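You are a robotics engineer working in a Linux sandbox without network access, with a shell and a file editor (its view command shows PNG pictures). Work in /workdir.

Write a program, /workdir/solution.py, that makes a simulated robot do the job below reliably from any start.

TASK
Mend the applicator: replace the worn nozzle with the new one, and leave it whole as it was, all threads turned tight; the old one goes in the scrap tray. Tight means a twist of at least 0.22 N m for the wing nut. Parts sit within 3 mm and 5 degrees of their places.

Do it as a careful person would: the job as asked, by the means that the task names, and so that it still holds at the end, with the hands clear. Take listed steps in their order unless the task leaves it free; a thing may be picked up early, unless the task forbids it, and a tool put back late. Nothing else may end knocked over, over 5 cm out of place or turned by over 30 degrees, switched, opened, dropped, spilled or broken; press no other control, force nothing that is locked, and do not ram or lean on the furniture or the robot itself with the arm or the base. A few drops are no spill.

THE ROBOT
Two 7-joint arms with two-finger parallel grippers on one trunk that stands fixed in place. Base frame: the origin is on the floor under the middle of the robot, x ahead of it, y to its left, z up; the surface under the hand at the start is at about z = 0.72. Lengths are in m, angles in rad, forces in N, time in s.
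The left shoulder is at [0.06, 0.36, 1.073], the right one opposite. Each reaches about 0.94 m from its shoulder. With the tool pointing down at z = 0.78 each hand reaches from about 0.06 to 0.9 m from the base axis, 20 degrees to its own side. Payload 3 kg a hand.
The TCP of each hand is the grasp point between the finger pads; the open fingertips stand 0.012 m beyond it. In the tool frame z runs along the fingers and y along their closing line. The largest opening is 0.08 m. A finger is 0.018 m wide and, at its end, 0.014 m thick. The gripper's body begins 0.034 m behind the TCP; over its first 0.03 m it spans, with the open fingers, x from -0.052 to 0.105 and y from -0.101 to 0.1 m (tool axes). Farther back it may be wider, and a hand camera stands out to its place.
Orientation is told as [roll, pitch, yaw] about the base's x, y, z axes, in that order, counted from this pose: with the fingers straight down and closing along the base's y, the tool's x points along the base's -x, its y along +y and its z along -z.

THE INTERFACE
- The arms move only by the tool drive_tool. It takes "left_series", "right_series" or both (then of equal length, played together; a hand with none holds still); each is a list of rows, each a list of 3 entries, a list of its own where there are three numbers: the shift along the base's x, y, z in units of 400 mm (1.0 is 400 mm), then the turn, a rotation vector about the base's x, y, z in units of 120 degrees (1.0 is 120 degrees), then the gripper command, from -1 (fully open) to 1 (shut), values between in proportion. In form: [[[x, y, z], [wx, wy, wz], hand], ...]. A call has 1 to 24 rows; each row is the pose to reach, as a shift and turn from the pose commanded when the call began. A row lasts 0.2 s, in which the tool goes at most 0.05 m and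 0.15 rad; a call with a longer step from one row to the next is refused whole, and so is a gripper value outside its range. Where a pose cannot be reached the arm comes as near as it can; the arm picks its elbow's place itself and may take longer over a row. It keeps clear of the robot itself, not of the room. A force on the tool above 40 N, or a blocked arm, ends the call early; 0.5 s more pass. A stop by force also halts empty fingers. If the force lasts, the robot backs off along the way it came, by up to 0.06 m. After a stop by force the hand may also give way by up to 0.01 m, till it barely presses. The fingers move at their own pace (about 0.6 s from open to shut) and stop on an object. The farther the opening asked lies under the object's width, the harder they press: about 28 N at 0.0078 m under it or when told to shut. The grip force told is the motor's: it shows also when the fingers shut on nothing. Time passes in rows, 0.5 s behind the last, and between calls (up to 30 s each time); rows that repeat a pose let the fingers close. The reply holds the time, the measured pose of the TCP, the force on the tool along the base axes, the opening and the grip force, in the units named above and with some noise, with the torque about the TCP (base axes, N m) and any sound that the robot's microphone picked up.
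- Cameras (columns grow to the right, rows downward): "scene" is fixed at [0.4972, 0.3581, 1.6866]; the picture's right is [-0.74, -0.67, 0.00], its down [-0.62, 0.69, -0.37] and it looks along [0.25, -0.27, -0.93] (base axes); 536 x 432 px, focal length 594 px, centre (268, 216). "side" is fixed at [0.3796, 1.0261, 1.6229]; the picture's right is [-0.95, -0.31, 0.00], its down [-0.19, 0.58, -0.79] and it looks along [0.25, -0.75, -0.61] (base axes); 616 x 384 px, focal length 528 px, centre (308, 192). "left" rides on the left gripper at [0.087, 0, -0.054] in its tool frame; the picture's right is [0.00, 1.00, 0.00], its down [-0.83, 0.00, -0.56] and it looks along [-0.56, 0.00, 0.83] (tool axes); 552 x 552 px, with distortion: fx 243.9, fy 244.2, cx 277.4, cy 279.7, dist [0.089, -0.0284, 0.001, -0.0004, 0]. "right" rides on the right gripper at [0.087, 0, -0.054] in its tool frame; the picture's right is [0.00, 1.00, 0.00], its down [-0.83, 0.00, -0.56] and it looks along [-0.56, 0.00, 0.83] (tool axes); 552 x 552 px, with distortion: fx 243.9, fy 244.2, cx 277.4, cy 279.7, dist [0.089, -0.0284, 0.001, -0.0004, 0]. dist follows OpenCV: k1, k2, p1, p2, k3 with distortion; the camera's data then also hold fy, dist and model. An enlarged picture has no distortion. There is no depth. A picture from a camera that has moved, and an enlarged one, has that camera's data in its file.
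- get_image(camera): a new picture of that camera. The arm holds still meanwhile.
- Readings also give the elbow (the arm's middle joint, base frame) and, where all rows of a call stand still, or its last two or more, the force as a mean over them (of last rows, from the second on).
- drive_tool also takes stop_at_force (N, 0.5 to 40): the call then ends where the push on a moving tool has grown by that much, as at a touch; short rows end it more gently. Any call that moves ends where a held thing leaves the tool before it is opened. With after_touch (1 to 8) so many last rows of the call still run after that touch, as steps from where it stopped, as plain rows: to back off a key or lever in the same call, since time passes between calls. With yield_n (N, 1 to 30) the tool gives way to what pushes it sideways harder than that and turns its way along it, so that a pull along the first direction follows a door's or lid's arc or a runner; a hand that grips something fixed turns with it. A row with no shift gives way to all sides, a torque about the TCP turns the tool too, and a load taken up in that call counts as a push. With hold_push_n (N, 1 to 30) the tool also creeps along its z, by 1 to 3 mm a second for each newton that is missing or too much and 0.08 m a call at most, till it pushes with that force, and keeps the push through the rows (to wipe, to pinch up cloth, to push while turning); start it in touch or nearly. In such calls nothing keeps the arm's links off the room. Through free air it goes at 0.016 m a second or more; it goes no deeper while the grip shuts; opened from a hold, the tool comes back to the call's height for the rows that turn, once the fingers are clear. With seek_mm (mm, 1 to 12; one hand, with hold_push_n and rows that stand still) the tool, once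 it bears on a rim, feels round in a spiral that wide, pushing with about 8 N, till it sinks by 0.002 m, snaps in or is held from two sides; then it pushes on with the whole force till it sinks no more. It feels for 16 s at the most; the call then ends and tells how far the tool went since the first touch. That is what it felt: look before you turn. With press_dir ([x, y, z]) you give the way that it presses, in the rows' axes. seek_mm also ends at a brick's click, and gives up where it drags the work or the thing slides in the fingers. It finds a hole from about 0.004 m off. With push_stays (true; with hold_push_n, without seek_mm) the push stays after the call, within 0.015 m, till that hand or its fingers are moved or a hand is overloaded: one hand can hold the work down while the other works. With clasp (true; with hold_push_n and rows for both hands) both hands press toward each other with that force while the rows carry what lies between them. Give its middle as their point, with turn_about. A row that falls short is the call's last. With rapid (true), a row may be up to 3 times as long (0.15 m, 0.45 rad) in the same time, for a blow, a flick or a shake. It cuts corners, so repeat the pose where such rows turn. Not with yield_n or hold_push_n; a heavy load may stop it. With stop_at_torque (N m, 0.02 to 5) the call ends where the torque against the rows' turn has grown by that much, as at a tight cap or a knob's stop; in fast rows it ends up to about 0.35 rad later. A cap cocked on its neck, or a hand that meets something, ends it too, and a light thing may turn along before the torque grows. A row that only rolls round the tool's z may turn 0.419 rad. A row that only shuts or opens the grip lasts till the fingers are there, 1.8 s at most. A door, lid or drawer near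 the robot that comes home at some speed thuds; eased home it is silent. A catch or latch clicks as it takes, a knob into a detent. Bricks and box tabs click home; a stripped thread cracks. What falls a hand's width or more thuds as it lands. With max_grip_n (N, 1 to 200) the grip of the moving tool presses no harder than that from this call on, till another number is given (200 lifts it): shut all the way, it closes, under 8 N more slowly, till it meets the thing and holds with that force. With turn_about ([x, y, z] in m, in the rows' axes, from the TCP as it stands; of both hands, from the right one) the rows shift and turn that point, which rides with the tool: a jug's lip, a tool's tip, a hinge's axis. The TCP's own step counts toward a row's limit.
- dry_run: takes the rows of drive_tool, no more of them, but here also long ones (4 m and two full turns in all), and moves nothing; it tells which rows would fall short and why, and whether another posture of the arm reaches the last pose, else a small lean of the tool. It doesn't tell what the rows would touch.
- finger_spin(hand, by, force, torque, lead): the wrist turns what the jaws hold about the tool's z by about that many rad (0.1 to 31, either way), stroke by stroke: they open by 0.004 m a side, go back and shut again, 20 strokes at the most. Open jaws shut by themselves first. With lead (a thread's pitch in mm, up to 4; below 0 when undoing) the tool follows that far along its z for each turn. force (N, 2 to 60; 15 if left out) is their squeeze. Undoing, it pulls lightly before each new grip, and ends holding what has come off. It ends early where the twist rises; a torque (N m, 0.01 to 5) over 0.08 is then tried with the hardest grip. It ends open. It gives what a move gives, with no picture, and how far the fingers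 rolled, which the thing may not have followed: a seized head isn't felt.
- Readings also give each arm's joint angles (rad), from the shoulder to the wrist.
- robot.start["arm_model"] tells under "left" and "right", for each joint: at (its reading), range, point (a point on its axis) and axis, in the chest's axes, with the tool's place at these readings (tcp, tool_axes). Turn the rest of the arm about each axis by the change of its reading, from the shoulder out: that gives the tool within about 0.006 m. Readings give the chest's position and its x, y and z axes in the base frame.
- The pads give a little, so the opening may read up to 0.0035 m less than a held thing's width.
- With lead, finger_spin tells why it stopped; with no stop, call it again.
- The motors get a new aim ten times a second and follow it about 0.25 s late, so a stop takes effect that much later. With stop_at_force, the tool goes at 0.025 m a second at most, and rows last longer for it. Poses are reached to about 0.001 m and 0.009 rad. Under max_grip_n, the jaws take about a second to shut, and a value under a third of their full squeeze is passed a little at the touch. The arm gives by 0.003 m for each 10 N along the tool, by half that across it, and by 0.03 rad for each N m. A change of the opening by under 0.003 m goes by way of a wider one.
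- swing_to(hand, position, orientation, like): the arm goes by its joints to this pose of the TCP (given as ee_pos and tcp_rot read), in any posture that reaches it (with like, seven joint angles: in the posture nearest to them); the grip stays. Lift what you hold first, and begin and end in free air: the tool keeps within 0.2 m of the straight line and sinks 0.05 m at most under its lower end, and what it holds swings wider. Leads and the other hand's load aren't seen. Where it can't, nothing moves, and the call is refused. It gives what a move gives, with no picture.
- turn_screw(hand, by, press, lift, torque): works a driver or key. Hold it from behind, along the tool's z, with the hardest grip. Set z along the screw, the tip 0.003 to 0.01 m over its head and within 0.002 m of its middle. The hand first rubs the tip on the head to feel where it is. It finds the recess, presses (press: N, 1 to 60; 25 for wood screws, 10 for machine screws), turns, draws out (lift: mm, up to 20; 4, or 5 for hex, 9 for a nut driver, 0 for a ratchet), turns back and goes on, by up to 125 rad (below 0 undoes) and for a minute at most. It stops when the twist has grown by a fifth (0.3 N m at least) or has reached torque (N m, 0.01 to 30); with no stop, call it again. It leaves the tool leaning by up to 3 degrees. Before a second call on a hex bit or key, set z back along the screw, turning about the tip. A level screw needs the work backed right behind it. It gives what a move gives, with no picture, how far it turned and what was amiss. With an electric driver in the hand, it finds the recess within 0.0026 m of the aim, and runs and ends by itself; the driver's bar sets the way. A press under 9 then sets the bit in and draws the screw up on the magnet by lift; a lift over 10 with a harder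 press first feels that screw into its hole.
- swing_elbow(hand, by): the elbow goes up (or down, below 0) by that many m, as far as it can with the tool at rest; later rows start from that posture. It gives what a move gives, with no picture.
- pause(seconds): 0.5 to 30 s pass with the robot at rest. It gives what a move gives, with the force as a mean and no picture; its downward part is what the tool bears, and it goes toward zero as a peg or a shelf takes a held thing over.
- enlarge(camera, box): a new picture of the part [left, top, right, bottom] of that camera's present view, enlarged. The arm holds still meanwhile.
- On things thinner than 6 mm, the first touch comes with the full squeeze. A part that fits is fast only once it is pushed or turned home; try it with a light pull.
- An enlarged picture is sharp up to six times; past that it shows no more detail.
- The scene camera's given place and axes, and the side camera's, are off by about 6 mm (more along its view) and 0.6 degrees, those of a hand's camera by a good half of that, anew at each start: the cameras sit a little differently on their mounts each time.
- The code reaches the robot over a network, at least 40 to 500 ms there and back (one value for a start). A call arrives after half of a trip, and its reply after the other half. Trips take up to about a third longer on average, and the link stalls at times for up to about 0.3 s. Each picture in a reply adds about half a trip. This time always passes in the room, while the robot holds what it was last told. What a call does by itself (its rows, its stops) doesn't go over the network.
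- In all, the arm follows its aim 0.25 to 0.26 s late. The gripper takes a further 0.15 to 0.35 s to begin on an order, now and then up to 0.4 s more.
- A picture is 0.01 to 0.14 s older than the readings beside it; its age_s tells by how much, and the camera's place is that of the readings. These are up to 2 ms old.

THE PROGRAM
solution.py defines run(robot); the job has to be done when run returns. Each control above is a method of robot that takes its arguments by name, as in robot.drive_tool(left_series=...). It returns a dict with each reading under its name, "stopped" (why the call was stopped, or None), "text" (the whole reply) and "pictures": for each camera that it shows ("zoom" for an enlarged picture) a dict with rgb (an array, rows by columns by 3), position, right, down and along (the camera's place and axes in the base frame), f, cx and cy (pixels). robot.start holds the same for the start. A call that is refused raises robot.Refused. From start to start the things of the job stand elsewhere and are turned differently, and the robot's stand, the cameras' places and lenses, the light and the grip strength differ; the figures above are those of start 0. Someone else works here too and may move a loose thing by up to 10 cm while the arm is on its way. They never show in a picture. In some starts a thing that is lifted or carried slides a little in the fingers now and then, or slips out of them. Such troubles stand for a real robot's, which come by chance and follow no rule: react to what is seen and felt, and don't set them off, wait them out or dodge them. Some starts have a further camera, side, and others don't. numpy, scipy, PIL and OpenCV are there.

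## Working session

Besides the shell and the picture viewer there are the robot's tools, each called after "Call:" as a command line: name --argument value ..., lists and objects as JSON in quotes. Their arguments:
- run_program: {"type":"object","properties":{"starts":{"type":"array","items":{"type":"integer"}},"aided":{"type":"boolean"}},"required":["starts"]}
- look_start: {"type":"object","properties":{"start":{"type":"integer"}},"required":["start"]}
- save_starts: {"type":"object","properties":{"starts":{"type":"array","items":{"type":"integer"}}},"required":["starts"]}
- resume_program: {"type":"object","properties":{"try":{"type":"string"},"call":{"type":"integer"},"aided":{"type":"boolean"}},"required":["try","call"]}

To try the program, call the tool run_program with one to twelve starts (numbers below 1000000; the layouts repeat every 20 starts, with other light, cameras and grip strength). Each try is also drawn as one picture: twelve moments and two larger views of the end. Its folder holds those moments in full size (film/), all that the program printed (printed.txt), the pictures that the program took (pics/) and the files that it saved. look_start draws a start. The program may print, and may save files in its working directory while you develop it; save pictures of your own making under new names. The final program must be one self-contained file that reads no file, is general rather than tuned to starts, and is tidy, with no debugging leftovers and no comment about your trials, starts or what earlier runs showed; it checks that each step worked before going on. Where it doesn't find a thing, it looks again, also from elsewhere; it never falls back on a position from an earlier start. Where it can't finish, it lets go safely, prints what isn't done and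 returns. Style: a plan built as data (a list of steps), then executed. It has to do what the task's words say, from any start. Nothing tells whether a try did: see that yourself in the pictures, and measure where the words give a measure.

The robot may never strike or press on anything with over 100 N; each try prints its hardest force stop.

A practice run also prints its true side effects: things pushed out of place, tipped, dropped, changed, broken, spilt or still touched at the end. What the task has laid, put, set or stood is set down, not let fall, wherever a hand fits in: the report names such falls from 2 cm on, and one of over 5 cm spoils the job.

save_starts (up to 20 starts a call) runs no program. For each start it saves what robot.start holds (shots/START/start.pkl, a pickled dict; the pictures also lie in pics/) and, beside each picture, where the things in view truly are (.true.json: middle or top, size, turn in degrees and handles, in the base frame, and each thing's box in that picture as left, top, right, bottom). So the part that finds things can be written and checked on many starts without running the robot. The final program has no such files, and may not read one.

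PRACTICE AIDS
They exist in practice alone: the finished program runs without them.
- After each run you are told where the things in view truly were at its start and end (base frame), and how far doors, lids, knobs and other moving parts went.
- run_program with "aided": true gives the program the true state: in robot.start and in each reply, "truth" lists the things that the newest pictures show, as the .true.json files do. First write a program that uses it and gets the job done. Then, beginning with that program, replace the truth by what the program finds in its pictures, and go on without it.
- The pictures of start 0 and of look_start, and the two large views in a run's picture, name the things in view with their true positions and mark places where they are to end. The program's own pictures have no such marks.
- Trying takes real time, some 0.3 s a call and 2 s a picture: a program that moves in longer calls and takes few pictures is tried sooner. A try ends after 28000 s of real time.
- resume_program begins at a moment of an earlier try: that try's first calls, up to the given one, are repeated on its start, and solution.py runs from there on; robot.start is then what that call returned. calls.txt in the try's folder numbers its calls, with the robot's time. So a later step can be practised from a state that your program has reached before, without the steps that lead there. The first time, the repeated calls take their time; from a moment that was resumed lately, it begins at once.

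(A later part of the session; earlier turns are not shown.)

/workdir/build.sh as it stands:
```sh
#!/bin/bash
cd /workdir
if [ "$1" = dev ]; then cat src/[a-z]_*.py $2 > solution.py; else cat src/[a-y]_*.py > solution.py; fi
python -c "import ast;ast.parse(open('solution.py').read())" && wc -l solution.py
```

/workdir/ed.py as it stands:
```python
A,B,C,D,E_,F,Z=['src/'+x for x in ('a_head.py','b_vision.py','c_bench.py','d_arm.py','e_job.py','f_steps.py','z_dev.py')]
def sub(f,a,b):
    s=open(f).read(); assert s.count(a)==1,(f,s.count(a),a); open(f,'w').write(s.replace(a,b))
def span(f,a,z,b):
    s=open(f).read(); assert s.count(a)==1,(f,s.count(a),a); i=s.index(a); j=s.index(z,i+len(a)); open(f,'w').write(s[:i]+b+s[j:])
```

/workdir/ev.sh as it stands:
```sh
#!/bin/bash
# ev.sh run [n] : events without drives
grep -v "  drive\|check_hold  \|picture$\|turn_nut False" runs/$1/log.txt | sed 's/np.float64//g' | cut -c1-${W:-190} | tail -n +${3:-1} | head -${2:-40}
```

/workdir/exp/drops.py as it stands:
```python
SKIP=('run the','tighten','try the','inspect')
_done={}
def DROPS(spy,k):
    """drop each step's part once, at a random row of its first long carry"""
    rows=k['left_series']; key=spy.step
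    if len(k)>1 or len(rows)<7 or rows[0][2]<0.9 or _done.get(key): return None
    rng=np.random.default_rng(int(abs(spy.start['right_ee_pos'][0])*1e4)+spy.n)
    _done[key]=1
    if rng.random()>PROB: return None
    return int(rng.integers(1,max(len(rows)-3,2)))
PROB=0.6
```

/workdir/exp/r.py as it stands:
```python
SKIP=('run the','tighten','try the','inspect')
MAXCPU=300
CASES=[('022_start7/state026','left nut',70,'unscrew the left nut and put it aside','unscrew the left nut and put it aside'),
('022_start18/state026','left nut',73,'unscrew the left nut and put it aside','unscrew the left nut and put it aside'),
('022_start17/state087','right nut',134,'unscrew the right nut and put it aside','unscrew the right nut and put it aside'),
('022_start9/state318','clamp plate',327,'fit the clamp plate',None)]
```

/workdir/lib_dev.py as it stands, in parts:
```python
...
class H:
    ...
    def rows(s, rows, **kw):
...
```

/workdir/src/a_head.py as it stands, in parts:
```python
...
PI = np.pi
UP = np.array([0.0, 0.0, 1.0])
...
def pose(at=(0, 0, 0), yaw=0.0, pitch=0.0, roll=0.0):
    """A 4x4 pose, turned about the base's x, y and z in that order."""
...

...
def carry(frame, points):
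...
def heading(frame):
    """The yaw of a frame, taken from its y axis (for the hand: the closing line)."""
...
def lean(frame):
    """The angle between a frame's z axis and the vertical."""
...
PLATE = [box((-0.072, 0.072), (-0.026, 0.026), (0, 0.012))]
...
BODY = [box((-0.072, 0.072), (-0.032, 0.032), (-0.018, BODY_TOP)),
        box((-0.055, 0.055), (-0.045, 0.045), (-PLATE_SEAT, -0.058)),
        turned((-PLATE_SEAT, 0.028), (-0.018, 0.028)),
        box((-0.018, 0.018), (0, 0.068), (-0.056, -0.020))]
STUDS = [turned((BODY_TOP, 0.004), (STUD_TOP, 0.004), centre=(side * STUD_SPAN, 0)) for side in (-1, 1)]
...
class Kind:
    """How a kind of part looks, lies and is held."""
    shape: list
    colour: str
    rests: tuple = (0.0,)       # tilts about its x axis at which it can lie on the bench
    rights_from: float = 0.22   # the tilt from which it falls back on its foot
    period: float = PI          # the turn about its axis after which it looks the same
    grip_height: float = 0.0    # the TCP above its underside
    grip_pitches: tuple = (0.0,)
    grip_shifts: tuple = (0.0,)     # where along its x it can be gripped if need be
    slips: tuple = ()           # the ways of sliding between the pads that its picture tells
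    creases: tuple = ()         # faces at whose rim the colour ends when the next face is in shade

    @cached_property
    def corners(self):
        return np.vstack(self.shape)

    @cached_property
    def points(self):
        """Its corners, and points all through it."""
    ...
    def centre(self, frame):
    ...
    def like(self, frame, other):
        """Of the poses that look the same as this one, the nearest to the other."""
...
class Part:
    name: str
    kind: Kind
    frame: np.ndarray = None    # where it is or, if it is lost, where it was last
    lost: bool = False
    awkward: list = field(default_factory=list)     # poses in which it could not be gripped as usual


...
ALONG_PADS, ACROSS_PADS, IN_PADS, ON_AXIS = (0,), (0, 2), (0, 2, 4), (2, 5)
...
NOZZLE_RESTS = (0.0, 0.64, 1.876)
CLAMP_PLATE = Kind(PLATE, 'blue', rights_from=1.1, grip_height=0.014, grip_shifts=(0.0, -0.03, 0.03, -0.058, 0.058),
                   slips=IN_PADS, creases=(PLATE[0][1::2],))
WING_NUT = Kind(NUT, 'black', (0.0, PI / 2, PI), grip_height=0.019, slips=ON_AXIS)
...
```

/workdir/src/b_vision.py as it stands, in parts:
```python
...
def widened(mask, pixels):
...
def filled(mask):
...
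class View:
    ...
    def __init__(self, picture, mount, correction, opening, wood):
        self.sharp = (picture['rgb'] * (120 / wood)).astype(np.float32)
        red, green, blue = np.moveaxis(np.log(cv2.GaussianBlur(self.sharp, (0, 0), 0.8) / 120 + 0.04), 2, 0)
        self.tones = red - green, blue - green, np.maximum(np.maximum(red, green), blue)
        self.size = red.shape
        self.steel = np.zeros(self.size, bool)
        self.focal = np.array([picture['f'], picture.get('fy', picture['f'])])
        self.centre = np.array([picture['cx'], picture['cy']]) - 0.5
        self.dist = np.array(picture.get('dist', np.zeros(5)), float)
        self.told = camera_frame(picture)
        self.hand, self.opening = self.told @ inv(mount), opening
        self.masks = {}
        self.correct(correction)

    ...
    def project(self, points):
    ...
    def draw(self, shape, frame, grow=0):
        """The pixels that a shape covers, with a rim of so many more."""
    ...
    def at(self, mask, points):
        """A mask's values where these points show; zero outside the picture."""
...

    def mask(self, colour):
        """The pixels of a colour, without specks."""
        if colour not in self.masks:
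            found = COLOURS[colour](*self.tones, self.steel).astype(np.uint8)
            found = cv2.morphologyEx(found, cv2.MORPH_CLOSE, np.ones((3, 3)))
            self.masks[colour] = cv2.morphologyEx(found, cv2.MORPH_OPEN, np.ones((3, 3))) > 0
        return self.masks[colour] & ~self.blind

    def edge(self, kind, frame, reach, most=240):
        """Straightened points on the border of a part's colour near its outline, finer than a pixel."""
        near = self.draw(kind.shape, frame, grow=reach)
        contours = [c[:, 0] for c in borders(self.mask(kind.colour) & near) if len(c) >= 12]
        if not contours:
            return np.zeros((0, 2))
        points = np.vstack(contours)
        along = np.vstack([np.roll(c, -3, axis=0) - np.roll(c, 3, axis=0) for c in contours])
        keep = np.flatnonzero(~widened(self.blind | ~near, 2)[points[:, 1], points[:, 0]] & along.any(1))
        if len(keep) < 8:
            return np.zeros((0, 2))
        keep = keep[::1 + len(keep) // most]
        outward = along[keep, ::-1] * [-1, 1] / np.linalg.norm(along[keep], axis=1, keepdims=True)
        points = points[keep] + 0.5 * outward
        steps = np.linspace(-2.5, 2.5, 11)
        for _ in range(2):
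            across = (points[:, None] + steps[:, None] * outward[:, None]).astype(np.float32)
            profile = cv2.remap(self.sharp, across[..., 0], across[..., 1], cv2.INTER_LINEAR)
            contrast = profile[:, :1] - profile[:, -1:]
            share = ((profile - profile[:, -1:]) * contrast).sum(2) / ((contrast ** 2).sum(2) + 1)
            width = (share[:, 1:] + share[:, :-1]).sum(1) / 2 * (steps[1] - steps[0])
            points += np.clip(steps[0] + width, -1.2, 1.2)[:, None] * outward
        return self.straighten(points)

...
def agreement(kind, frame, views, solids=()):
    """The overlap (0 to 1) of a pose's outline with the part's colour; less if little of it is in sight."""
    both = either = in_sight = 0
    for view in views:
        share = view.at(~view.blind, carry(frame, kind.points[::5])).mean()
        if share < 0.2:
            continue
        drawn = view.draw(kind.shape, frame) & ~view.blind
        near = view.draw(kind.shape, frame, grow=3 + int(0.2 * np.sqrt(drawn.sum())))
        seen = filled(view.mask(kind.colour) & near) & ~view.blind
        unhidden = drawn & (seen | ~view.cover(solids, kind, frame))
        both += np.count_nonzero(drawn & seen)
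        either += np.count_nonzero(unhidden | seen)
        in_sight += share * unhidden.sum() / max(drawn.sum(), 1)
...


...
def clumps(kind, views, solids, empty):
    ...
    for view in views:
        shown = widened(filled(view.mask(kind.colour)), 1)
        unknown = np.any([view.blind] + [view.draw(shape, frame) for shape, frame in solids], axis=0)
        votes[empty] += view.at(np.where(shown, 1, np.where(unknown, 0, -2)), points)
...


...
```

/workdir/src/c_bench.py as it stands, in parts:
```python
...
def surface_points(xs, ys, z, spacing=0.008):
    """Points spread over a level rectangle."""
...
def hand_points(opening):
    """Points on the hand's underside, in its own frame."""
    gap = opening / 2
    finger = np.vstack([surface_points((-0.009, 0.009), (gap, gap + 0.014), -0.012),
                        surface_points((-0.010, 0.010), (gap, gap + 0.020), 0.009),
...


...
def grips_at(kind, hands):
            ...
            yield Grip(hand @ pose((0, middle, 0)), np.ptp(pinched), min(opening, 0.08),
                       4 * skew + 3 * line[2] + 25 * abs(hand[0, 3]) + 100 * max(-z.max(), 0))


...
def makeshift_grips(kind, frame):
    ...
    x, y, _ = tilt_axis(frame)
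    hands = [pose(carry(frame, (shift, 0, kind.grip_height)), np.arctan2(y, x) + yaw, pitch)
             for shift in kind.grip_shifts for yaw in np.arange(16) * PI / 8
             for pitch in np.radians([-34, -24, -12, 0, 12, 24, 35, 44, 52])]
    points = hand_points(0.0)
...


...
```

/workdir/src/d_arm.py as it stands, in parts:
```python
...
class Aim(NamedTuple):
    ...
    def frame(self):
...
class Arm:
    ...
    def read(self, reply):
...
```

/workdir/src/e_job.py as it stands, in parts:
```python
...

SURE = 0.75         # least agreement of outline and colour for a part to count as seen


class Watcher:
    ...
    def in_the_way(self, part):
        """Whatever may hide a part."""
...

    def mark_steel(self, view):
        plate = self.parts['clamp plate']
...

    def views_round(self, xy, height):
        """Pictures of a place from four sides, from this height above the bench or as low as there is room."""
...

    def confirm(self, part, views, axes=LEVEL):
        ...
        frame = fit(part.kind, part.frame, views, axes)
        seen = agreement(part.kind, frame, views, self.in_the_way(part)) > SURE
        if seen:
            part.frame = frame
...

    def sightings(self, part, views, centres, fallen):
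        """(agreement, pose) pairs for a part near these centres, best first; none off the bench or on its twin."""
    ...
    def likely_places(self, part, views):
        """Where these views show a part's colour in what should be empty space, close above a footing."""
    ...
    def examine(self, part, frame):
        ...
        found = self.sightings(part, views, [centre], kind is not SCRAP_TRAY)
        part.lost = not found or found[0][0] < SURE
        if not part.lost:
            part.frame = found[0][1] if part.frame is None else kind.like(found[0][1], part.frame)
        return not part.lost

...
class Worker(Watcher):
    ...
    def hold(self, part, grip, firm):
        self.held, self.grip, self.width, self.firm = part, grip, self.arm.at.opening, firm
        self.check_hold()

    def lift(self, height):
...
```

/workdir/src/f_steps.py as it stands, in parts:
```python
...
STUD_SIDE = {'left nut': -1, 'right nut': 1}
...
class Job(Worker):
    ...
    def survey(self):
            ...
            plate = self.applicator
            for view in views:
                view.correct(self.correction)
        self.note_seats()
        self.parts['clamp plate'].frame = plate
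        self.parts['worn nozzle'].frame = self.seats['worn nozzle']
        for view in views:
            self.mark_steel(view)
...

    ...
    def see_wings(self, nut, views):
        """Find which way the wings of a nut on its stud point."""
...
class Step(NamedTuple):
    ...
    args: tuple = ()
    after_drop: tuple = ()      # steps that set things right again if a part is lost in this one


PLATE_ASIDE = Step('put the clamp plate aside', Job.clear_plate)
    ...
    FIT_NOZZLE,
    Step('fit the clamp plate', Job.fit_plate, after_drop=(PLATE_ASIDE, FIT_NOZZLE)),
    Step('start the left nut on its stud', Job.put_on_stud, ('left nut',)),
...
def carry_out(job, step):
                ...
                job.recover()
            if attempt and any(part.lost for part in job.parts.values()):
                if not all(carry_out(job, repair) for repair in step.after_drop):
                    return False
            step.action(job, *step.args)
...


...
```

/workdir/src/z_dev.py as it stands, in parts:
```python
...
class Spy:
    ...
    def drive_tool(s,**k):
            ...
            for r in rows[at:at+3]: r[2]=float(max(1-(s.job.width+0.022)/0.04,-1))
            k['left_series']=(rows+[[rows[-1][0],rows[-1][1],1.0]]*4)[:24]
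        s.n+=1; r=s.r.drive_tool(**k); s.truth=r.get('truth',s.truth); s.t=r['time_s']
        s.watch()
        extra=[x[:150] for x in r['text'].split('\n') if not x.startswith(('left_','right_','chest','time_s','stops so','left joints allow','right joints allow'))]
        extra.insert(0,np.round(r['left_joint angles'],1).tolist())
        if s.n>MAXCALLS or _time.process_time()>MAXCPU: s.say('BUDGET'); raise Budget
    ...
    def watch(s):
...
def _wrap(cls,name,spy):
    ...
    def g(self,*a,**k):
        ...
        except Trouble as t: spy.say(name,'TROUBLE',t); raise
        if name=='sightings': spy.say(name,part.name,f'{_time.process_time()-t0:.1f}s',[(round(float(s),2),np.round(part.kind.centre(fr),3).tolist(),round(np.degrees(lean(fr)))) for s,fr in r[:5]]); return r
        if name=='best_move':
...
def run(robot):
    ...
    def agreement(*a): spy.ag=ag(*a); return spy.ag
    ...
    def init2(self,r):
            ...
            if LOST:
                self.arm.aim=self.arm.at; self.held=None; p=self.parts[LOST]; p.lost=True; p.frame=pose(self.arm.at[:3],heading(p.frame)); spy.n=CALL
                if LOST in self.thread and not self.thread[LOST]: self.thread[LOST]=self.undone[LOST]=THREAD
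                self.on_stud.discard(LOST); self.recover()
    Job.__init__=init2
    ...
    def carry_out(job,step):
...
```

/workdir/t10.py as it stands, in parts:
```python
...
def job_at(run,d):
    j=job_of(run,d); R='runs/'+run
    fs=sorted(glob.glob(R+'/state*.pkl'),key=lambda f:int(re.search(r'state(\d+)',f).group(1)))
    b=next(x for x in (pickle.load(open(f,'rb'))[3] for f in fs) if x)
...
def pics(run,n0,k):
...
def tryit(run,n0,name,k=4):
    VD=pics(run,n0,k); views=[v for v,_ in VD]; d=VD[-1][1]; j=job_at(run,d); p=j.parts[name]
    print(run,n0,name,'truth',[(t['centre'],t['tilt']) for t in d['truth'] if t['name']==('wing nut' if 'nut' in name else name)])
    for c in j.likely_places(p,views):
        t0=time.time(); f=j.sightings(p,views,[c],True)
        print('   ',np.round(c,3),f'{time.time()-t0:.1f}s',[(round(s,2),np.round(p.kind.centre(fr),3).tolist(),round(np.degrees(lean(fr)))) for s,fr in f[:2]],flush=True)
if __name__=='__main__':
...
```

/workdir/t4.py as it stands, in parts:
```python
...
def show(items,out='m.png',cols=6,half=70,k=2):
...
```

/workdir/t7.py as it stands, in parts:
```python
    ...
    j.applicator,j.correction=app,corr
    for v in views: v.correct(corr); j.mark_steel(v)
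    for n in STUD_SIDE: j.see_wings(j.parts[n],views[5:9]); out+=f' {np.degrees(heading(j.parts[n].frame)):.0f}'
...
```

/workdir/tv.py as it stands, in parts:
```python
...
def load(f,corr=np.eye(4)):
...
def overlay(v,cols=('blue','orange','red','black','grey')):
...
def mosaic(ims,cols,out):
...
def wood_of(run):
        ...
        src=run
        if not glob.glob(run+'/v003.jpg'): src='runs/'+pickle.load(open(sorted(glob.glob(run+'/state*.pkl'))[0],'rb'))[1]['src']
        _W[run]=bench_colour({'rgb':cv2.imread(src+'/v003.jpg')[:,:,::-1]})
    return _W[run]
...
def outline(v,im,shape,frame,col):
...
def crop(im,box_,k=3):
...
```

```bash
cd /workdir && ./ev.sh 026_start7 30; echo; grep -v "check_hold  \|picture$" runs/027_start9/log.txt | cut -c1-260 | awk '/\] take /{f=1} f' | head -22
```

```text
[72 172s] ===== unscrew the left nut and put it aside
[81 188s] sightings left nut 6.8s [(0.77, [0.725, 0.195, 0.813], 0), (0.77, [0.725, 0.195, 0.813], 2), (0.68, [0.722, 0.195, 0.82], 159), (0.67, [0.725, 0.195, 0.823], 180), (0.64, [0.723, 0
[89 210s] sightings left nut 6.8s [(0.73, [0.724, 0.195, 0.813], 0), (0.73, [0.724, 0.195, 0.813], 0), (0.71, [0.725, 0.195, 0.813], 2), (0.71, [0.725, 0.195, 0.813], 2), (0.63, [0.724, 0.19
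[89 210s] examine False left nut at [0.6002 0.0697 0.8228] yaw 90.0 lean 0.0 | err [-134.8  -24.3    9.8] true yaw -90.0 tilt 0   
[98 232s] sightings left nut 10.1s [(0.45, [0.869, 0.032, 0.786], 90), (0.45, [0.868, 0.033, 0.786], 90), (0.43, [0.866, 0.031, 0.787], 106), (0.42, [0.865, 0.032, 0.788], 112), (0.42, [0.86
[98 232s] sightings left nut 9.8s [(0.61, [0.823, 0.291, 0.791], 146), (0.59, [0.825, 0.292, 0.787], 90), (0.59, [0.82, 0.29, 0.793], 163), (0.59, [0.823, 0.291, 0.791], 118), (0.58, [0.817,
[98 232s] sightings left nut 7.6s [(0.49, [0.805, 0.352, 0.786], 0), (0.46, [0.804, 0.348, 0.789], 19), (0.44, [0.788, 0.331, 0.798], 112), (0.42, [0.784, 0.321, 0.801], 90), (0.41, [0.784, 
[98 232s] sightings left nut 12.4s [(0.76, [0.725, 0.194, 0.816], 137), (0.6, [0.724, 0.195, 0.824], 180), (0.59, [0.728, 0.196, 0.818], 90), (0.59, [0.728, 0.196, 0.819], 90), (0.58, [0.728
[106 278s] sightings left nut 8.1s [(0.55, [0.829, 0.288, 0.79], 108), (0.54, [0.828, 0.288, 0.788], 90), (0.52, [0.828, 0.285, 0.787], 36), (0.52, [0.826, 0.289, 0.782], 0), (0.52, [0.834, 
[106 278s] examine False left nut at [0.6002 0.0697 0.8228] yaw 90.0 lean 0.0 | err [-134.8  -24.3    9.8] true yaw -90.0 tilt 0   
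[115 303s] sightings left nut 8.1s [(0.47, [0.835, 0.361, 0.775], 0), (0.47, [0.835, 0.362, 0.775], 19), (0.45, [0.834, 0.367, 0.734], 143), (0.44, [0.819, 0.361, 0.777], 143), (0.44, [0.833
[115 303s] sightings left nut 8.0s [(0.45, [0.868, 0.032, 0.786], 90), (0.43, [0.866, 0.031, 0.788], 110), (0.42, [0.864, 0.031, 0.789], 90), (0.42, [0.864, 0.03, 0.79], 90), (0.42, [0.863, 
[115 303s] sightings left nut 9.4s [(0.49, [0.826, 0.409, 0.762], 90), (0.48, [0.825, 0.392, 0.733], 0), (0.48, [0.829, 0.407, 0.763], 131), (0.48, [0.827, 0.4, 0.762], 0), (0.47, [0.83, 0.4
[115 303s] sightings left nut 9.1s [(0.76, [0.725, 0.194, 0.816], 137), (0.6, [0.724, 0.195, 0.824], 180), (0.59, [0.728, 0.196, 0.818], 90), (0.59, [0.728, 0.196, 0.819], 90), (0.58, [0.728
[123 348s] sightings left nut 7.9s [(0.49, [0.826, 0.358, 0.778], 90), (0.48, [0.826, 0.358, 0.778], 97), (0.43, [0.82, 0.35, 0.782], 115), (0.43, [0.822, 0.349, 0.779], 118), (0.4, [0.82, 0
[123 348s] sightings left nut 7.8s [(0.46, [0.829, 0.411, 0.759], 90), (0.46, [0.825, 0.39, 0.733], 0), (0.46, [0.825, 0.39, 0.733], 0), (0.46, [0.827, 0.396, 0.767], 90), (0.46, [0.829, 0.4
[123 348s] sightings left nut 8.0s [(0.76, [0.725, 0.194, 0.816], 137), (0.6, [0.724, 0.195, 0.824], 180), (0.59, [0.728, 0.196, 0.818], 90), (0.59, [0.728, 0.196, 0.819], 90), (0.58, [0.728
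[131 387s] sightings left nut 8.1s [(0.46, [0.829, 0.411, 0.759], 90), (0.46, [0.825, 0.39, 0.733], 0), (0.46, [0.825, 0.39, 0.733], 0), (0.46, [0.827, 0.396, 0.767], 90), (0.46, [0.829, 0.4
[131 387s] sightings left nut 8.6s [(0.49, [0.875, 0.004, 0.79], 0), (0.46, [0.866, 0.008, 0.797], 90), (0.45, [0.872, 0.005, 0.793], 41), (0.45, [0.866, 0.008, 0.798], 98), (0.44, [0.875, 0
[131 387s] sightings left nut 8.2s [(0.74, [0.724, 0.195, 0.814], 0), (0.72, [0.724, 0.195, 0.814], 1), (0.63, [0.724, 0.194, 0.819], 157), (0.63, [0.724, 0.195, 0.824], 180), (0.63, [0.724,
[139 427s] sightings left nut 7.9s [(0.48, [0.83, 0.409, 0.761], 152), (0.47, [0.83, 0.41, 0.76], 162), (0.46, [0.831, 0.411, 0.76], 161), (0.46, [0.831, 0.405, 0.758], 0), (0.46, [0.83, 0.4
[139 427s] sightings left nut 7.6s [(0.52, [0.837, 0.368, 0.771], 15), (0.52, [0.836, 0.367, 0.772], 0), (0.5, [0.831, 0.367, 0.733], 0), (0.35, [0.83, 0.356, 0.772], 90), (0.35, [0.83, 0.35
[139 427s] sightings left nut 7.9s [(0.74, [0.724, 0.195, 0.814], 0), (0.74, [0.724, 0.195, 0.814], 0), (0.73, [0.724, 0.195, 0.814], 115), (0.73, [0.724, 0.195, 0.814], 0), (0.73, [0.725, 0
[147 466s] sightings left nut 6.6s [(0.45, [0.833, 0.374, 0.729], 90), (0.42, [0.833, 0.364, 0.729], 90), (0.41, [0.833, 0.362, 0.733], 180), (0.41, [0.834, 0.37, 0.773], 0), (0.4, [0.834, 0
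[147 466s] examine False left nut at [0.6002 0.0697 0.8228] yaw 90.0 lean 0.0 | err [-134.8  -24.3    9.8] true yaw -90.0 tilt 0   
[147 466s] search TROUBLE the left nut is nowhere to be seen
[158 493s] sightings left nut 6.7s [(0.79, [0.725, 0.195, 0.813], 0), (0.78, [0.725, 0.195, 0.814], 2), (0.67, [0.722, 0.195, 0.821], 159), (0.67, [0.724, 0.195, 0.823], 180), (0.61, [0.722,
[166 515s] sightings left nut 6.1s [(0.75, [0.725, 0.194, 0.812], 170), (0.74, [0.725, 0.195, 0.812], 171), (0.73, [0.724, 0.195, 0.813], 0), (0.72, [0.725, 0.195, 0.813], 2), (0.63, [0.721,
[166 515s] examine True left nut at [0.7248 0.1939 0.812 ] yaw -120.6 lean 170.0 | err [ 0.8 -0.1 -1. ] true yaw -90.0 tilt 0   
[166 515s] search  left nut at [0.7248 0.1939 0.812 ] yaw -120.6 lean 170.0 | err [ 0.8 -0.1 -1. ] true yaw -90.0 tilt 0   

[416 1040s] take  clamp plate at [0.5958 0.1194 0.7564] yaw -92.0 lean 0.1 | err [-0.2 -2.6  0.4] true yaw -92.0 tilt 180  inhand [ -0.    0.  -13.7] 
[416 1040s] best_move clamp plate 0.0s cost 0.7 w 0.052 [0.596 0.119 0.764] [-92.0, -0.0, 0.0] -> [0.735 0.2   0.802] [-90.0, 0.0, 0.0] tilt 0
[417 1044s] MOVED new nozzle [0.552 0.198 0.753] -> [0.539 0.202 0.75 ] 152.0 0
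[417 1044s]   drive 17  [0.7334, 0.1983, 0.865] [0.003, -0.002, -1.565] F [0.3, 0.1, -1.1] T 0.01 w 0.052 [[-0.3, 0.8, 0.7, 1.6, -0.6, 0.9, -1.0]]
[418 1045s]   drive 2  [0.7347, 0.1994, 0.8571] [0.003, -0.002, -1.565] F [1.0, -1.0, -2.2] T 0.03 w 0.052 [[-0.3, 0.8, 0.7, 1.6, -0.6, 0.9, -1.0]]
[419 1045s] check_grip  clamp plate at [0.7353 0.2013 0.8494] yaw -89.7 lean 1.2 | err [0.3 0.3 0.4] true yaw -90.0 tilt 180  inhand [ -2.5  -0.  -14. ] 
[420 1046s]   drive 2  [0.7351, 0.197, 0.8526] [0.0, 0.016, -1.574] F [0.9, -0.1, -2.0] T 0.0 w 0.052 [[-0.3, 0.9, 0.7, 1.6, -0.6, 0.9, -1.0]]
[421 1050s]   drive 14 {'stop_at_force': 4} [0.7353, 0.1976, 0.8263] [0.0, 0.016, -1.574] F [-0.2, 0.7, -2.8] T 0.0 w 0.052 [[-0.3, 0.9, 0.7, 1.6, -0.7, 0.9, -1.0]]
[422 1053s]   drive 14 {'stop_at_force': 4} [0.7347, 0.1978, 0.798] [0.002, 0.016, -1.574] F [-0.2, 0.3, -1.9] T 0.01 w 0.052 [[-0.3, 0.9, 0.6, 1.6, -0.7, 0.9, -1.0]]
[423 1056s]   drive 12 {'stop_at_force': 12} [0.7345, 0.1969, 0.8587] [0.0, 0.016, -1.574] F [0.3, 0.1, -2.7] T 0.02 w 0.052 [[-0.3, 0.8, 0.7, 1.6, -0.6, 1.0, -1.0]]
[424 1057s]   drive 3  [0.7346, 0.1968, 0.8586] [0.002, 0.016, -1.574] F [0.5, 0.3, -2.4] T -0.01 w 0.052 [[-0.3, 0.8, 0.7, 1.6, -0.6, 1.0, -1.0]]
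[425 1058s]   drive 2  [0.7346, 0.1967, 0.859] [0.0, 0.016, -1.565] F [0.0, -0.1, -2.0] T -0.01 w 0.052 [[-0.3, 0.8, 0.7, 1.6, -0.6, 1.0, -1.0]]
[426 1058s] check_grip  clamp plate at [0.7354 0.1989 0.8508] yaw -89.7 lean 0.2 | err [ 0.4 -0.1 -0.2] true yaw -90.0 tilt 179  inhand [ -2.5  -0.  -14. ] 
[427 1060s]   drive 2  [0.7347, 0.197, 0.8527] [0.002, 0.016, -1.565] F [0.5, 0.9, -1.9] T 0.02 w 0.052 [[-0.3, 0.9, 0.7, 1.6, -0.6, 0.9, -1.0]]
[428 1063s]   drive 14 {'stop_at_force': 4} [0.7356, 0.1977, 0.8244] [0.002, 0.016, -1.565] F [0.6, 0.2, -2.2] T -0.04 w 0.052 [[-0.3, 0.9, 0.6, 1.6, -0.7, 0.9, -1.0]]
[429 1067s]   drive 14 {'stop_at_force': 4} [0.7355, 0.1971, 0.7977] [0.002, 0.016, -1.565] F [-0.2, -0.1, -2.4] T 0.0 w 0.052 [[-0.3, 1.0, 0.6, 1.5, -0.7, 0.9, -0.9]]
[430 1070s]   drive 12 {'stop_at_force': 12} [0.7353, 0.1966, 0.8581] [-0.005, 0.019, -1.571] F [-0.1, 0.3, -2.9] T 0.03 w 0.052 [[-0.3, 0.9, 0.7, 1.6, -0.6, 1.0, -1.0]]
[431 1071s]   drive 3  [0.7353, 0.1966, 0.858] [-0.005, 0.019, -1.571] F [-0.3, -0.3, -1.8] T -0.01 w 0.052 [[-0.3, 0.9, 0.7, 1.6, -0.6, 1.0, -1.0]]
[432 1072s]   drive 2  [0.7353, 0.1979, 0.8572] [-0.005, 0.019, -1.571] F [0.2, -0.4, -1.9] T 0.01 w 0.052 [[-0.3, 0.9, 0.7, 1.6, -0.6, 1.0, -1.0]]
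[433 1072s] check_grip  clamp plate at [0.7359 0.1997 0.8495] yaw -90.0 lean 0.4 | err [ 0.9 -0.3  0.5] true yaw -90.0 tilt 179  inhand [ -2.5  -0.  -14. ] 
[434 1073s]   drive 2  [0.7347, 0.1967, 0.8529] [0.003, 0.021, -1.571] F [0.3, -0.3, -2.5] T -0.01 w 0.052 [[-0.3, 0.9, 0.7, 1.6, -0.7, 1.0, -1.0]]
[435 1077s]   drive 14 {'stop_at_force': 4} [0.7355, 0.1973, 0.8253] [0.003, 0.021, -1.571] F [0.1, -0.3, -1.7] T 0.0 w 0.052 [[-0.3, 0.9, 0.7, 1.6, -0.7, 0.9, -1.0]]
```

```bash
cd /workdir && python - <<'EOF'
import re
s=open('tv.py').read()
s=s.replace("""        if not glob.glob(run+'/v003.jpg'): src='runs/'+pickle.load(open(sorted(glob.glob(run+'/state*.pkl'))[0],'rb'))[1]['src']
""","""        if not glob.glob(run+'/v003.jpg'): src=[r for r in sorted(glob.glob('runs/*_'+run.split('_')[-1])) if glob.glob(r+'/v003.jpg')][-1]
""")
open('tv.py','w').write(s)
EOF
cat > /tmp/v.py <<'EOF'
exec(open('t4.py').read())
fr=pose((0.724,0.194,0.80),np.radians(-90))
show([(f'026_start7/v{n:03d}','left nut',fr) for n in (75,77,79,81,83,85,87,89)],cols=4,half=55,k=3)
EOF
python /tmp/v.py;  grep -v "check_hold  \|picture$" runs/026_start7/log.txt | cut -c1-230 | awk '/^\[166 .*search/{f=1} f' | head -12
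```

```text
[166 515s] search  left nut at [0.7248 0.1939 0.812 ] yaw -120.6 lean 170.0 | err [ 0.8 -0.1 -1. ] true yaw -90.0 tilt 0   
[166 515s] best_move left nut 1.4s cost 23.5 w 0.039 [0.724 0.194 0.812] [-30.0, -12.0, 0.0] -> [0.57  0.059 0.736] [44.0, -2.0, 0.0] tilt 162
[167 527s]   drive 13  [0.737, 0.1957, 0.8716] [-0.002, -0.107, -1.782] F [-0.4, -0.4, 0.2] T 0.0 w 0.0681 [[0.2, 0.7, 0.1, 1.6, 0.1, 0.9, -1.6]]
[168 531s]   drive 13  [0.7238, 0.1932, 0.8669] [-0.002, -0.209, -0.519] F [0.5, -0.7, -0.2] T 0.01 w 0.0558 [[0.4, 0.6, -0.2, 1.8, 0.3, 0.5, -0.5]]
[169 531s] confirm True left nut at [0.7243 0.1961 0.812 ] yaw -143.4 lean 170.0 | err [ 0.3  2.1 -1. ] true yaw -90.0 tilt 0 agree 0.76  
[170 533s]   drive 3  [0.723, 0.1964, 0.8662] [0.005, -0.206, -0.924] F [0.1, 0.3, 0.3] T 0.0 w 0.0558 [[0.3, 0.6, -0.0, 1.8, 0.3, 0.6, -0.9]]
[171 536s]   drive 11 {'stop_at_force': 5} [0.7242, 0.197, 0.8139] [0.002, -0.213, -0.918] F [-0.9, -0.7, 1.9] T -0.03 w 0.0558 [[0.2, 0.7, -0.0, 1.8, 0.3, 0.5, -0.9]]
[172 537s]   drive 1  [0.7284, 0.2012, 0.8138] [0.002, -0.213, -0.915] F [4.7, -1.3, 0.5] T 0.0 w 0.0239 [[0.2, 0.7, -0.0, 1.8, 0.3, 0.5, -0.9], 'stopped in row 1 (left hand): the force on the tool passed its limit at 40 N (the re
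[172 537s] take TROUBLE a move was stopped (stopped in row 1 (left hand): the force on the tool passed its limit at 40 N (the readings are from after the stop); the commanded pose is now the measured one)
[173 538s]   drive 1  [0.7273, 0.2008, 0.8138] [0.007, -0.217, -0.916] F [-0.4, -0.7, 0.7] T -0.01 w 0.0412 [[0.2, 0.7, -0.0, 1.8, 0.3, 0.5, -0.9]]
[174 540s]   drive 9 {'stop_at_force': 15} [0.7272, 0.2011, 0.8538] [0.007, -0.216, -0.918] F [1.3, -0.2, 0.1] T 0.03 w 0.0412 [[0.2, 0.6, -0.0, 1.8, 0.3, 0.6, -0.9]]
[175 541s]   drive 2  [0.726, 0.2005, 0.9104] [0.007, -0.216, -0.918] F [-0.3, 0.4, 0.5] T 0.01 w 0.0412 [[0.3, 0.5, -0.0, 1.8, 0.3, 0.7, -0.9]]
```

View /workdir/m.png

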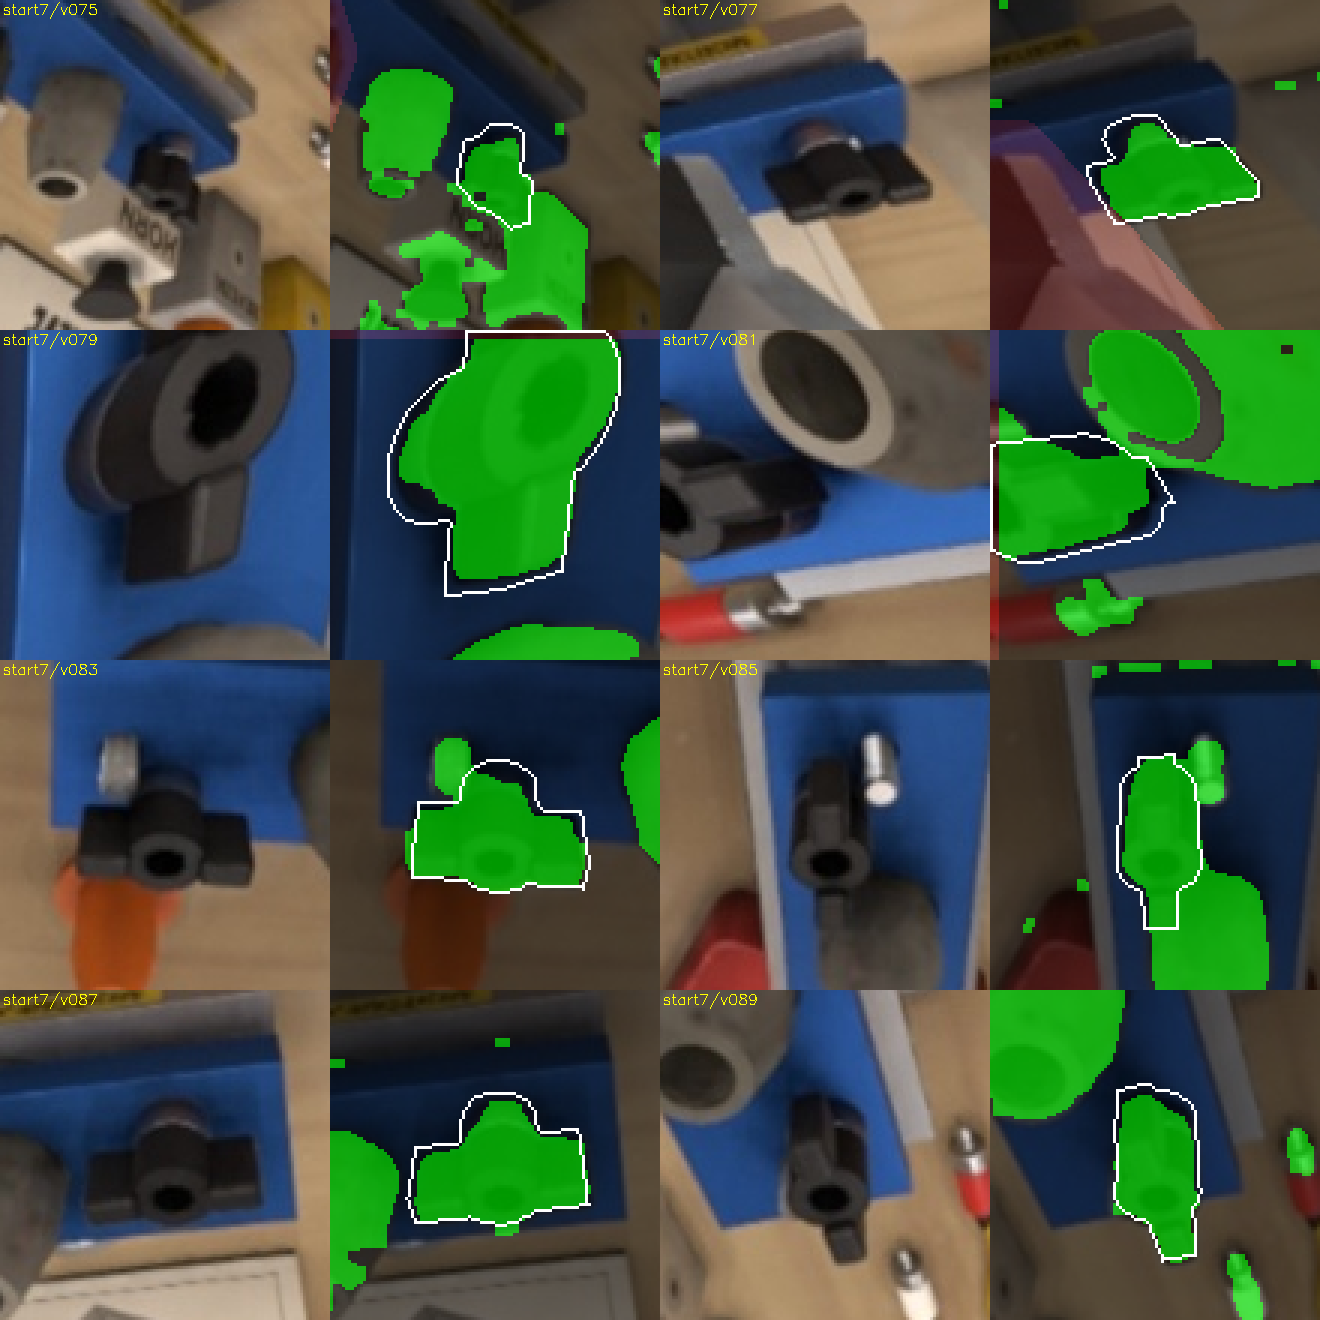

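```bash
cd /workdir && cat > e2.py <<'EOF'
exec(open('ed.py').read())
sub(B,'''        self.masks = {}
''','''        self.masks, self.lookalikes = {}, {}
''')
sub(B,'''    def mask(self, colour):
''','''    def blind_to(self, colour):
        """The pixels that tell nothing about a colour: the hand's, and those of known things that resemble it."""
        return self.blind | self.lookalikes.get(colour, False)

    def mask(self, colour):
''')
sub(B,"        return self.masks[colour] & ~self.blind\n","        return self.masks[colour] & ~self.blind_to(colour)\n")
sub(B,"~widened(self.blind | ~near, 2)","~widened(self.blind_to(kind.colour) | ~near, 2)")
span(B,"        share = view.at(~view.blind","        unhidden =","""        clear = ~view.blind_to(kind.colour)
        share = view.at(clear, carry(frame, kind.points[::5])).mean()
        if share < 0.2:
            continue
        drawn = view.draw(kind.shape, frame) & clear
        near = view.draw(kind.shape, frame, grow=3 + int(0.2 * np.sqrt(drawn.sum())))
        seen = filled(view.mask(kind.colour) & near) & clear
""")
sub(B,"np.any([view.blind] + [","np.any([view.blind_to(kind.colour)] + [")
span(E_,"    def mark_steel(","    def views_round(",'''    def mark_known(self, view):
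        """Note where the applicator's steel shows in a view, and the parts that could be taken for others."""
        plate = self.parts['clamp plate']
        view.steel = view.draw(BODY + STUDS, self.applicator, grow=2)
        if not plate.lost and plate.frame[2, 3] > self.applicator[2, 3] - 0.01:
            view.steel &= ~view.draw(PLATE, plate.frame)
        for colour, other in (('black', 'grey'), ('grey', 'black')):
            view.lookalikes[colour] = np.zeros(view.size, bool)
            for part in self.parts.values():
                if part.kind.colour == other and not part.lost:
                    view.lookalikes[colour] |= view.draw(part.kind.shape, part.frame, grow=2)

''')
for f in (E_,F): s=open(f).read().replace('mark_steel','mark_known'); open(f,'w').write(s)
sub(F,'''        for view in views:
            self.mark_known(view)
        for name in STUD_SIDE:
            self.parts[name].frame = self.seats[name]
            self.see_wings(self.parts[name], close)
''','''        for view in views:
            self.mark_known(view)
        for name in STUD_SIDE:
            self.see_wings(self.parts[name], close)
''')
sub(F,'''        self.parts['clamp plate'].frame = plate
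        self.parts['worn nozzle'].frame = self.seats['worn nozzle']
''','''        for name in ('clamp plate', 'worn nozzle', *STUD_SIDE):
            self.parts[name].frame = self.seats[name].copy()
''')
s=open('t10.py').read()
s=s.replace("    print(run,n0,name","    p.lost=True\n    for v in views: j.mark_known(v)\n    print(run,n0,name").replace("(round(s,2),","(round(float(s),2),").replace("f[:2]]","f[:4]]").replace("for c in j.likely_places(p,views):","for c in list(j.likely_places(p,views))[:1]:")
open('t10.py','w').write(s)
EOF
python e2.py; sed -i 's/mark_steel/mark_known/' t7.py; (python t10.py 026_start7 81 "left nut"  > /tmp/a.txt 2>&1 & python t10.py 026_start7 89 "left nut" 026_start7 166 "left nut" > /tmp/b.txt 2>&1; wait); cut -c1-250 /tmp/a.txt /tmp/b.txt
```

```text
Traceback (most recent call last):
  File "/workdir/t10.py", line 23, in <module>
    for i in range(0,len(a),3): tryit(a[i],int(a[i+1]),a[i+2])
                                ~~~~~^^^^^^^^^^^^^^^^^^^^^^^^^
  File "/workdir/t10.py", line 14, in tryit
    VD=pics(run,n0,k); views=[v for v,_ in VD]; d=VD[-1][1]; j=job_at(run,d); p=j.parts[name]
                                                               ~~~~~~^^^^^^^
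  File "/workdir/t10.py", line 6, in job_at
    b=next(x for x in (pickle.load(open(f,'rb'))[3] for f in fs) if x)
StopIteration
Traceback (most recent call last):
  File "/workdir/t10.py", line 23, in <module>
    for i in range(0,len(a),3): tryit(a[i],int(a[i+1]),a[i+2])
                                ~~~~~^^^^^^^^^^^^^^^^^^^^^^^^^
  File "/workdir/t10.py", line 14, in tryit
    VD=pics(run,n0,k); views=[v for v,_ in VD]; d=VD[-1][1]; j=job_at(run,d); p=j.parts[name]
                                                               ~~~~~~^^^^^^^
  File "/workdir/t10.py", line 6, in job_at
    b=next(x for x in (pickle.load(open(f,'rb'))[3] for f in fs) if x)
StopIteration
```

```bash
cd /workdir && sed -i "s|fs=sorted(glob.glob(R+'/state\*.pkl'),key|fs=sorted(glob.glob(R+'/state*.pkl') or glob.glob('runs/022_'+run.split('_')[1]+'/state*.pkl'),key|" t10.py; (python t10.py 026_start7 81 "left nut"  > /tmp/a.txt 2>&1 & python t10.py 026_start7 89 "left nut" 026_start7 166 "left nut" > /tmp/b.txt 2>&1; wait); cut -c1-250 /tmp/a.txt /tmp/b.txt
```

```text
026_start7 81 left nut truth [([0.724, 0.194, 0.813], 0), ([0.735, 0.094, 0.813], 0)]
    [0.724 0.192 0.817] 6.3s [(0.8, [0.725, 0.195, 0.813], 0), (0.79, [0.725, 0.195, 0.813], 2), (0.69, [0.722, 0.196, 0.82], 50), (0.68, [0.723, 0.196, 0.815], 65)]
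026_start7 89 left nut truth [([0.724, 0.194, 0.813], 0), ([0.735, 0.094, 0.813], 0)]
    [0.83  0.298 0.792] 6.2s [(0.56, [0.827, 0.289, 0.792], 90), (0.53, [0.826, 0.291, 0.789], 158), (0.52, [0.83, 0.294, 0.794], 134), (0.52, [0.824, 0.292, 0.789], 180)]
026_start7 166 left nut truth [([0.724, 0.194, 0.813], 0), ([0.735, 0.094, 0.813], 0)]
    [0.83  0.298 0.792] 6.0s [(0.58, [0.831, 0.294, 0.799], 90), (0.57, [0.828, 0.285, 0.785], 90), (0.56, [0.831, 0.294, 0.799], 95), (0.56, [0.829, 0.288, 0.787], 62)]
```

```bash
cd /workdir && cat > /tmp/v.py <<'EOF'
exec(open('t10.py').read().split("if __name__")[0])
def close(run,n0,name,c,true):
    VD=pics(run,n0,4); views=[v for v,_ in VD]; d=VD[-1][1]; j=job_at(run,d); p=j.parts[name]; p.lost=True
    for v in views: j.mark_known(v)
    f=j.sightings(p,views,[np.array(c)],True)
    print([(round(float(s),2),np.round(p.kind.centre(fr),3).tolist(),round(np.degrees(lean(fr))),round(np.degrees(heading(fr)))) for s,fr in f[:7]], 'true',agreement(p.kind,true,views,j.in_the_way(p)))
    ims=[]
    for v in views:
        b=np.ascontiguousarray(overlay(v,(p.kind.colour,))); outline(v,b,p.kind.shape,f[0][1],(255,255,255))
        x,y=np.clip(v.project([c])[0],55,497).astype(int); ims.append(crop(b,(x-55,y-55,x+55,y+55),3))
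    return ims
fr=pose((0.724,0.194,0.80),np.radians(-90))
mosaic(close('026_start7',89,'left nut',(0.725,0.195,0.813),fr)+close('026_start7',166,'left nut',(0.725,0.195,0.813),fr),4,'m.png')
EOF
python /tmp/v.py
```

```text
Traceback (most recent call last):
  File "/tmp/v.py", line 1, in <module>
    exec(open('t10.py').read().split("if __name__")[0])
    ~~~~^^^^^^^^^^^^^^^^^^^^^^^^^^^^^^^^^^^^^^^^^^^^^^^
  File "<string>", line 2
    exec(open('t9.py').read().split("
                                    ^
SyntaxError: unterminated string literal (detected at line 2)
```

```bash
cd /workdir && sed -i '1s/.*/exec(open("t10.py").read().rsplit("if __name__",1)[0])/' /tmp/v.py && python /tmp/v.py
```

```text
[(0.77, [0.724, 0.195, 0.813], 0, 90), (0.77, [0.724, 0.195, 0.813], 0, 90), (0.77, [0.725, 0.195, 0.813], 3, 90), (0.77, [0.725, 0.195, 0.813], 3, 90), (0.65, [0.725, 0.194, 0.812], 177, -129), (0.65, [0.728, 0.194, 0.817], 90, 172), (0.65, [0.725, 0.195, 0.812], 176, -125)] true 0.779265959297269
[(0.78, [0.724, 0.195, 0.813], 0, 89), (0.77, [0.725, 0.195, 0.813], 3, 89), (0.71, [0.724, 0.196, 0.812], 171, -50), (0.66, [0.725, 0.194, 0.812], 178, -129), (0.65, [0.728, 0.195, 0.815], 58, -106), (0.64, [0.728, 0.194, 0.817], 90, 173), (0.64, [0.725, 0.195, 0.812], 177, -126)] true 0.787414066631412
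```

```bash
cd /workdir && cat > e2.py <<'EOF'
exec(open('ed.py').read())
sub(C,'''    """Points on the hand's underside, in its own frame."""''','''    """Points on the hand's underside, in its own frame, with the room that the fingertips need to close."""''')
sub(C,"surface_points((-0.009, 0.009), (gap, gap + 0.014), -0.012)","surface_points((-0.009, 0.009), (gap - 0.007, gap + 0.014), -0.012)")
sub(C,"100 * max(-z.max(), 0))","100 * max(0.006 - z.max(), 0))")
sub(C,'''    hands = [pose(carry(frame, (shift, 0, kind.grip_height)), np.arctan2(y, x) + yaw, pitch)
             for shift in kind.grip_shifts for yaw in np.arange(16) * PI / 8
''','''    hands = [pose(carry(frame, (shift, 0, kind.grip_height)) + UP * lift, np.arctan2(y, x) + yaw, pitch)
             for shift, lift in kind.grip_shifts for yaw in np.arange(16) * PI / 8
''')
sub(A,"    grip_shifts: tuple = (0.0,)     # where along its x it can be gripped if need be","    grip_shifts: tuple = ((0.0, 0.0), (0.0, 0.007))     # along its x and upward: where else it can be gripped")
sub(A,'''CLAMP_PLATE = Kind(PLATE, 'blue', rights_from=1.1, grip_height=0.014, grip_shifts=(0.0, -0.03, 0.03, -0.058, 0.058),
                   slips=IN_PADS, creases=(PLATE[0][1::2],))''','''CLAMP_PLATE = Kind(PLATE, 'blue', rights_from=1.1, grip_height=0.014, slips=IN_PADS, creases=(PLATE[0][1::2],),
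                   grip_shifts=tuple((shift, 0.0) for shift in (0.0, -0.03, 0.03, -0.058, 0.058)))''')
sub(A,'''    lost: bool = False
''','''    lost: bool = False
    clarity: float = 1.0        # how well its outline and colour agreed when it was last examined
''')
sub(E_,'''SURE = 0.75         # least agreement of outline and colour for a part to count as seen
''','''SURE = 0.75         # least agreement of outline and colour for a part to count as seen
SURE_ALL_ROUND = 0.69   # the same, for close views from all sides
''')
sub(E_,"self.in_the_way(part)) > SURE\n","self.in_the_way(part)) > min(SURE, part.clarity - 0.1)\n")
sub(E_,'''        part.lost = not found or found[0][0] < SURE
        if not part.lost:
            part.frame = found[0][1] if part.frame is None else kind.like(found[0][1], part.frame)
''','''        part.lost = not found or found[0][0] < SURE_ALL_ROUND
        if not part.lost:
            part.clarity, frame = found[0]
            part.frame = frame if part.frame is None else kind.like(frame, part.frame)
''')
sub(E_,'''        self.held, self.grip, self.width, self.firm = part, grip, self.arm.at.opening, firm
''','''        self.held, self.grip, self.width, self.firm = part, grip, self.arm.at.opening, firm
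        part.clarity = 1.0
''')
sub(F,"    after_drop: tuple = ()      # steps that set things right again if a part is lost in this one","    repairs: tuple = ()     # steps that set things right again before another attempt")
sub(F,"after_drop=(PLATE_ASIDE","repairs=(PLATE_ASIDE")
sub(F,'''            if attempt and any(part.lost for part in job.parts.values()):
                if not all(carry_out(job, repair) for repair in step.after_drop):
''','''                if not all(carry_out(job, repair) for repair in step.repairs):
''')
sub(Z,"k['left_series']=(rows+[[rows[-1][0],rows[-1][1],1.0]]*4)[:24]","rows=rows[:at+3]; k['left_series']=(rows+[[rows[-1][0],rows[-1][1],1.0]]*2)[:24]")
sub(Z,"        s.watch()\n","        s.watch()\n        if at is not None: r['stopped']='what was held left the tool; the commanded pose is now the measured one'\n")
EOF
python e2.py; grep -h "left the tool" runs/0*/log.txt | head -2 | cut -c1-400; ./build.sh dev exp/r.py
```

```text
[149 353s]   drive 12  [0.7214, -0.0166, 0.8054] [0.003, 0.009, -1.046] F [-0.4, 0.0, -0.7] T 0.0 w 0.0 ['stopped in row 12 (left hand): the held thing left the tool; the commanded pose is now the measured one']
[174 418s]   drive 15  [0.7445, 0.1999, 0.8601] [0.0, 0.133, -0.317] F [-0.2, 1.3, 0.6] T 0.05 w 0.0001 ['stopped in row 8 (left hand): the held thing left the tool; the commanded pose is now the measured one']
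1858 solution.py
```

Call:
resume_program --try "022_start7" --call 70 --aided true

```text
start 7: the program ran to its end; ended at 298 s after 56 calls; force stops 0; side effects: none; picture: runs/028_start7/film.png
truly, at the start (base frame, m): new nozzle middle [0.609, 0.202, 0.75], turned 147.0 degrees; clamp plate middle [0.735, 0.15, 0.794], turned -90.0 degrees; wing nut middle [0.735, 0.206, 0.813], turned -90.0 degrees; wing nut middle [0.735, 0.094, 0.813], turned -90.0 degrees; worn nozzle middle [0.735, 0.15, 0.803], turned -90.0 degrees; scrap top [0.707, -0.003, 0.724], turned 63.0 degrees; scrap tray middle [0.707, -0.003, 0.735], turned 63.0 degrees; green plug middle [0.621, 0.295, 0.727], turned 1.0 degrees; blue plug middle [0.657, 0.355, 0.727], turned 1.0 degrees; red plug middle [0.693, 0.295, 0.727], turned 1.0 degrees; white plug middle [0.729, 0.355, 0.727], turned 1.0 degrees
truly, at the end (base frame, m): new nozzle middle [0.609, 0.202, 0.75], turned 147.0 degrees; clamp plate middle [0.735, 0.15, 0.794], turned -90.0 degrees; wing nut middle [0.6, 0.07, 0.733], turned 42.0 degrees; wing nut middle [0.735, 0.094, 0.813], turned -90.0 degrees; worn nozzle middle [0.735, 0.15, 0.804], turned -90.0 degrees; scrap top [0.707, -0.003, 0.724], turned 63.0 degrees; green plug middle [0.621, 0.295, 0.727], turned 1.0 degrees; blue plug middle [0.657, 0.355, 0.727], turned 1.0 degrees; red plug middle [0.693, 0.295, 0.727], turned 1.0 degrees; white plug middle [0.729, 0.355, 0.727], turned 1.0 degrees
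```

```bash
cd /workdir && sed -i "s/'what was held left the tool; /'the held thing left the tool; /" src/z_dev.py && echo "MAXCPU=600; MAXCALLS=1000" >> exp/drops.py && ./build.sh dev exp/drops.py
```

```text
1864 solution.py
```

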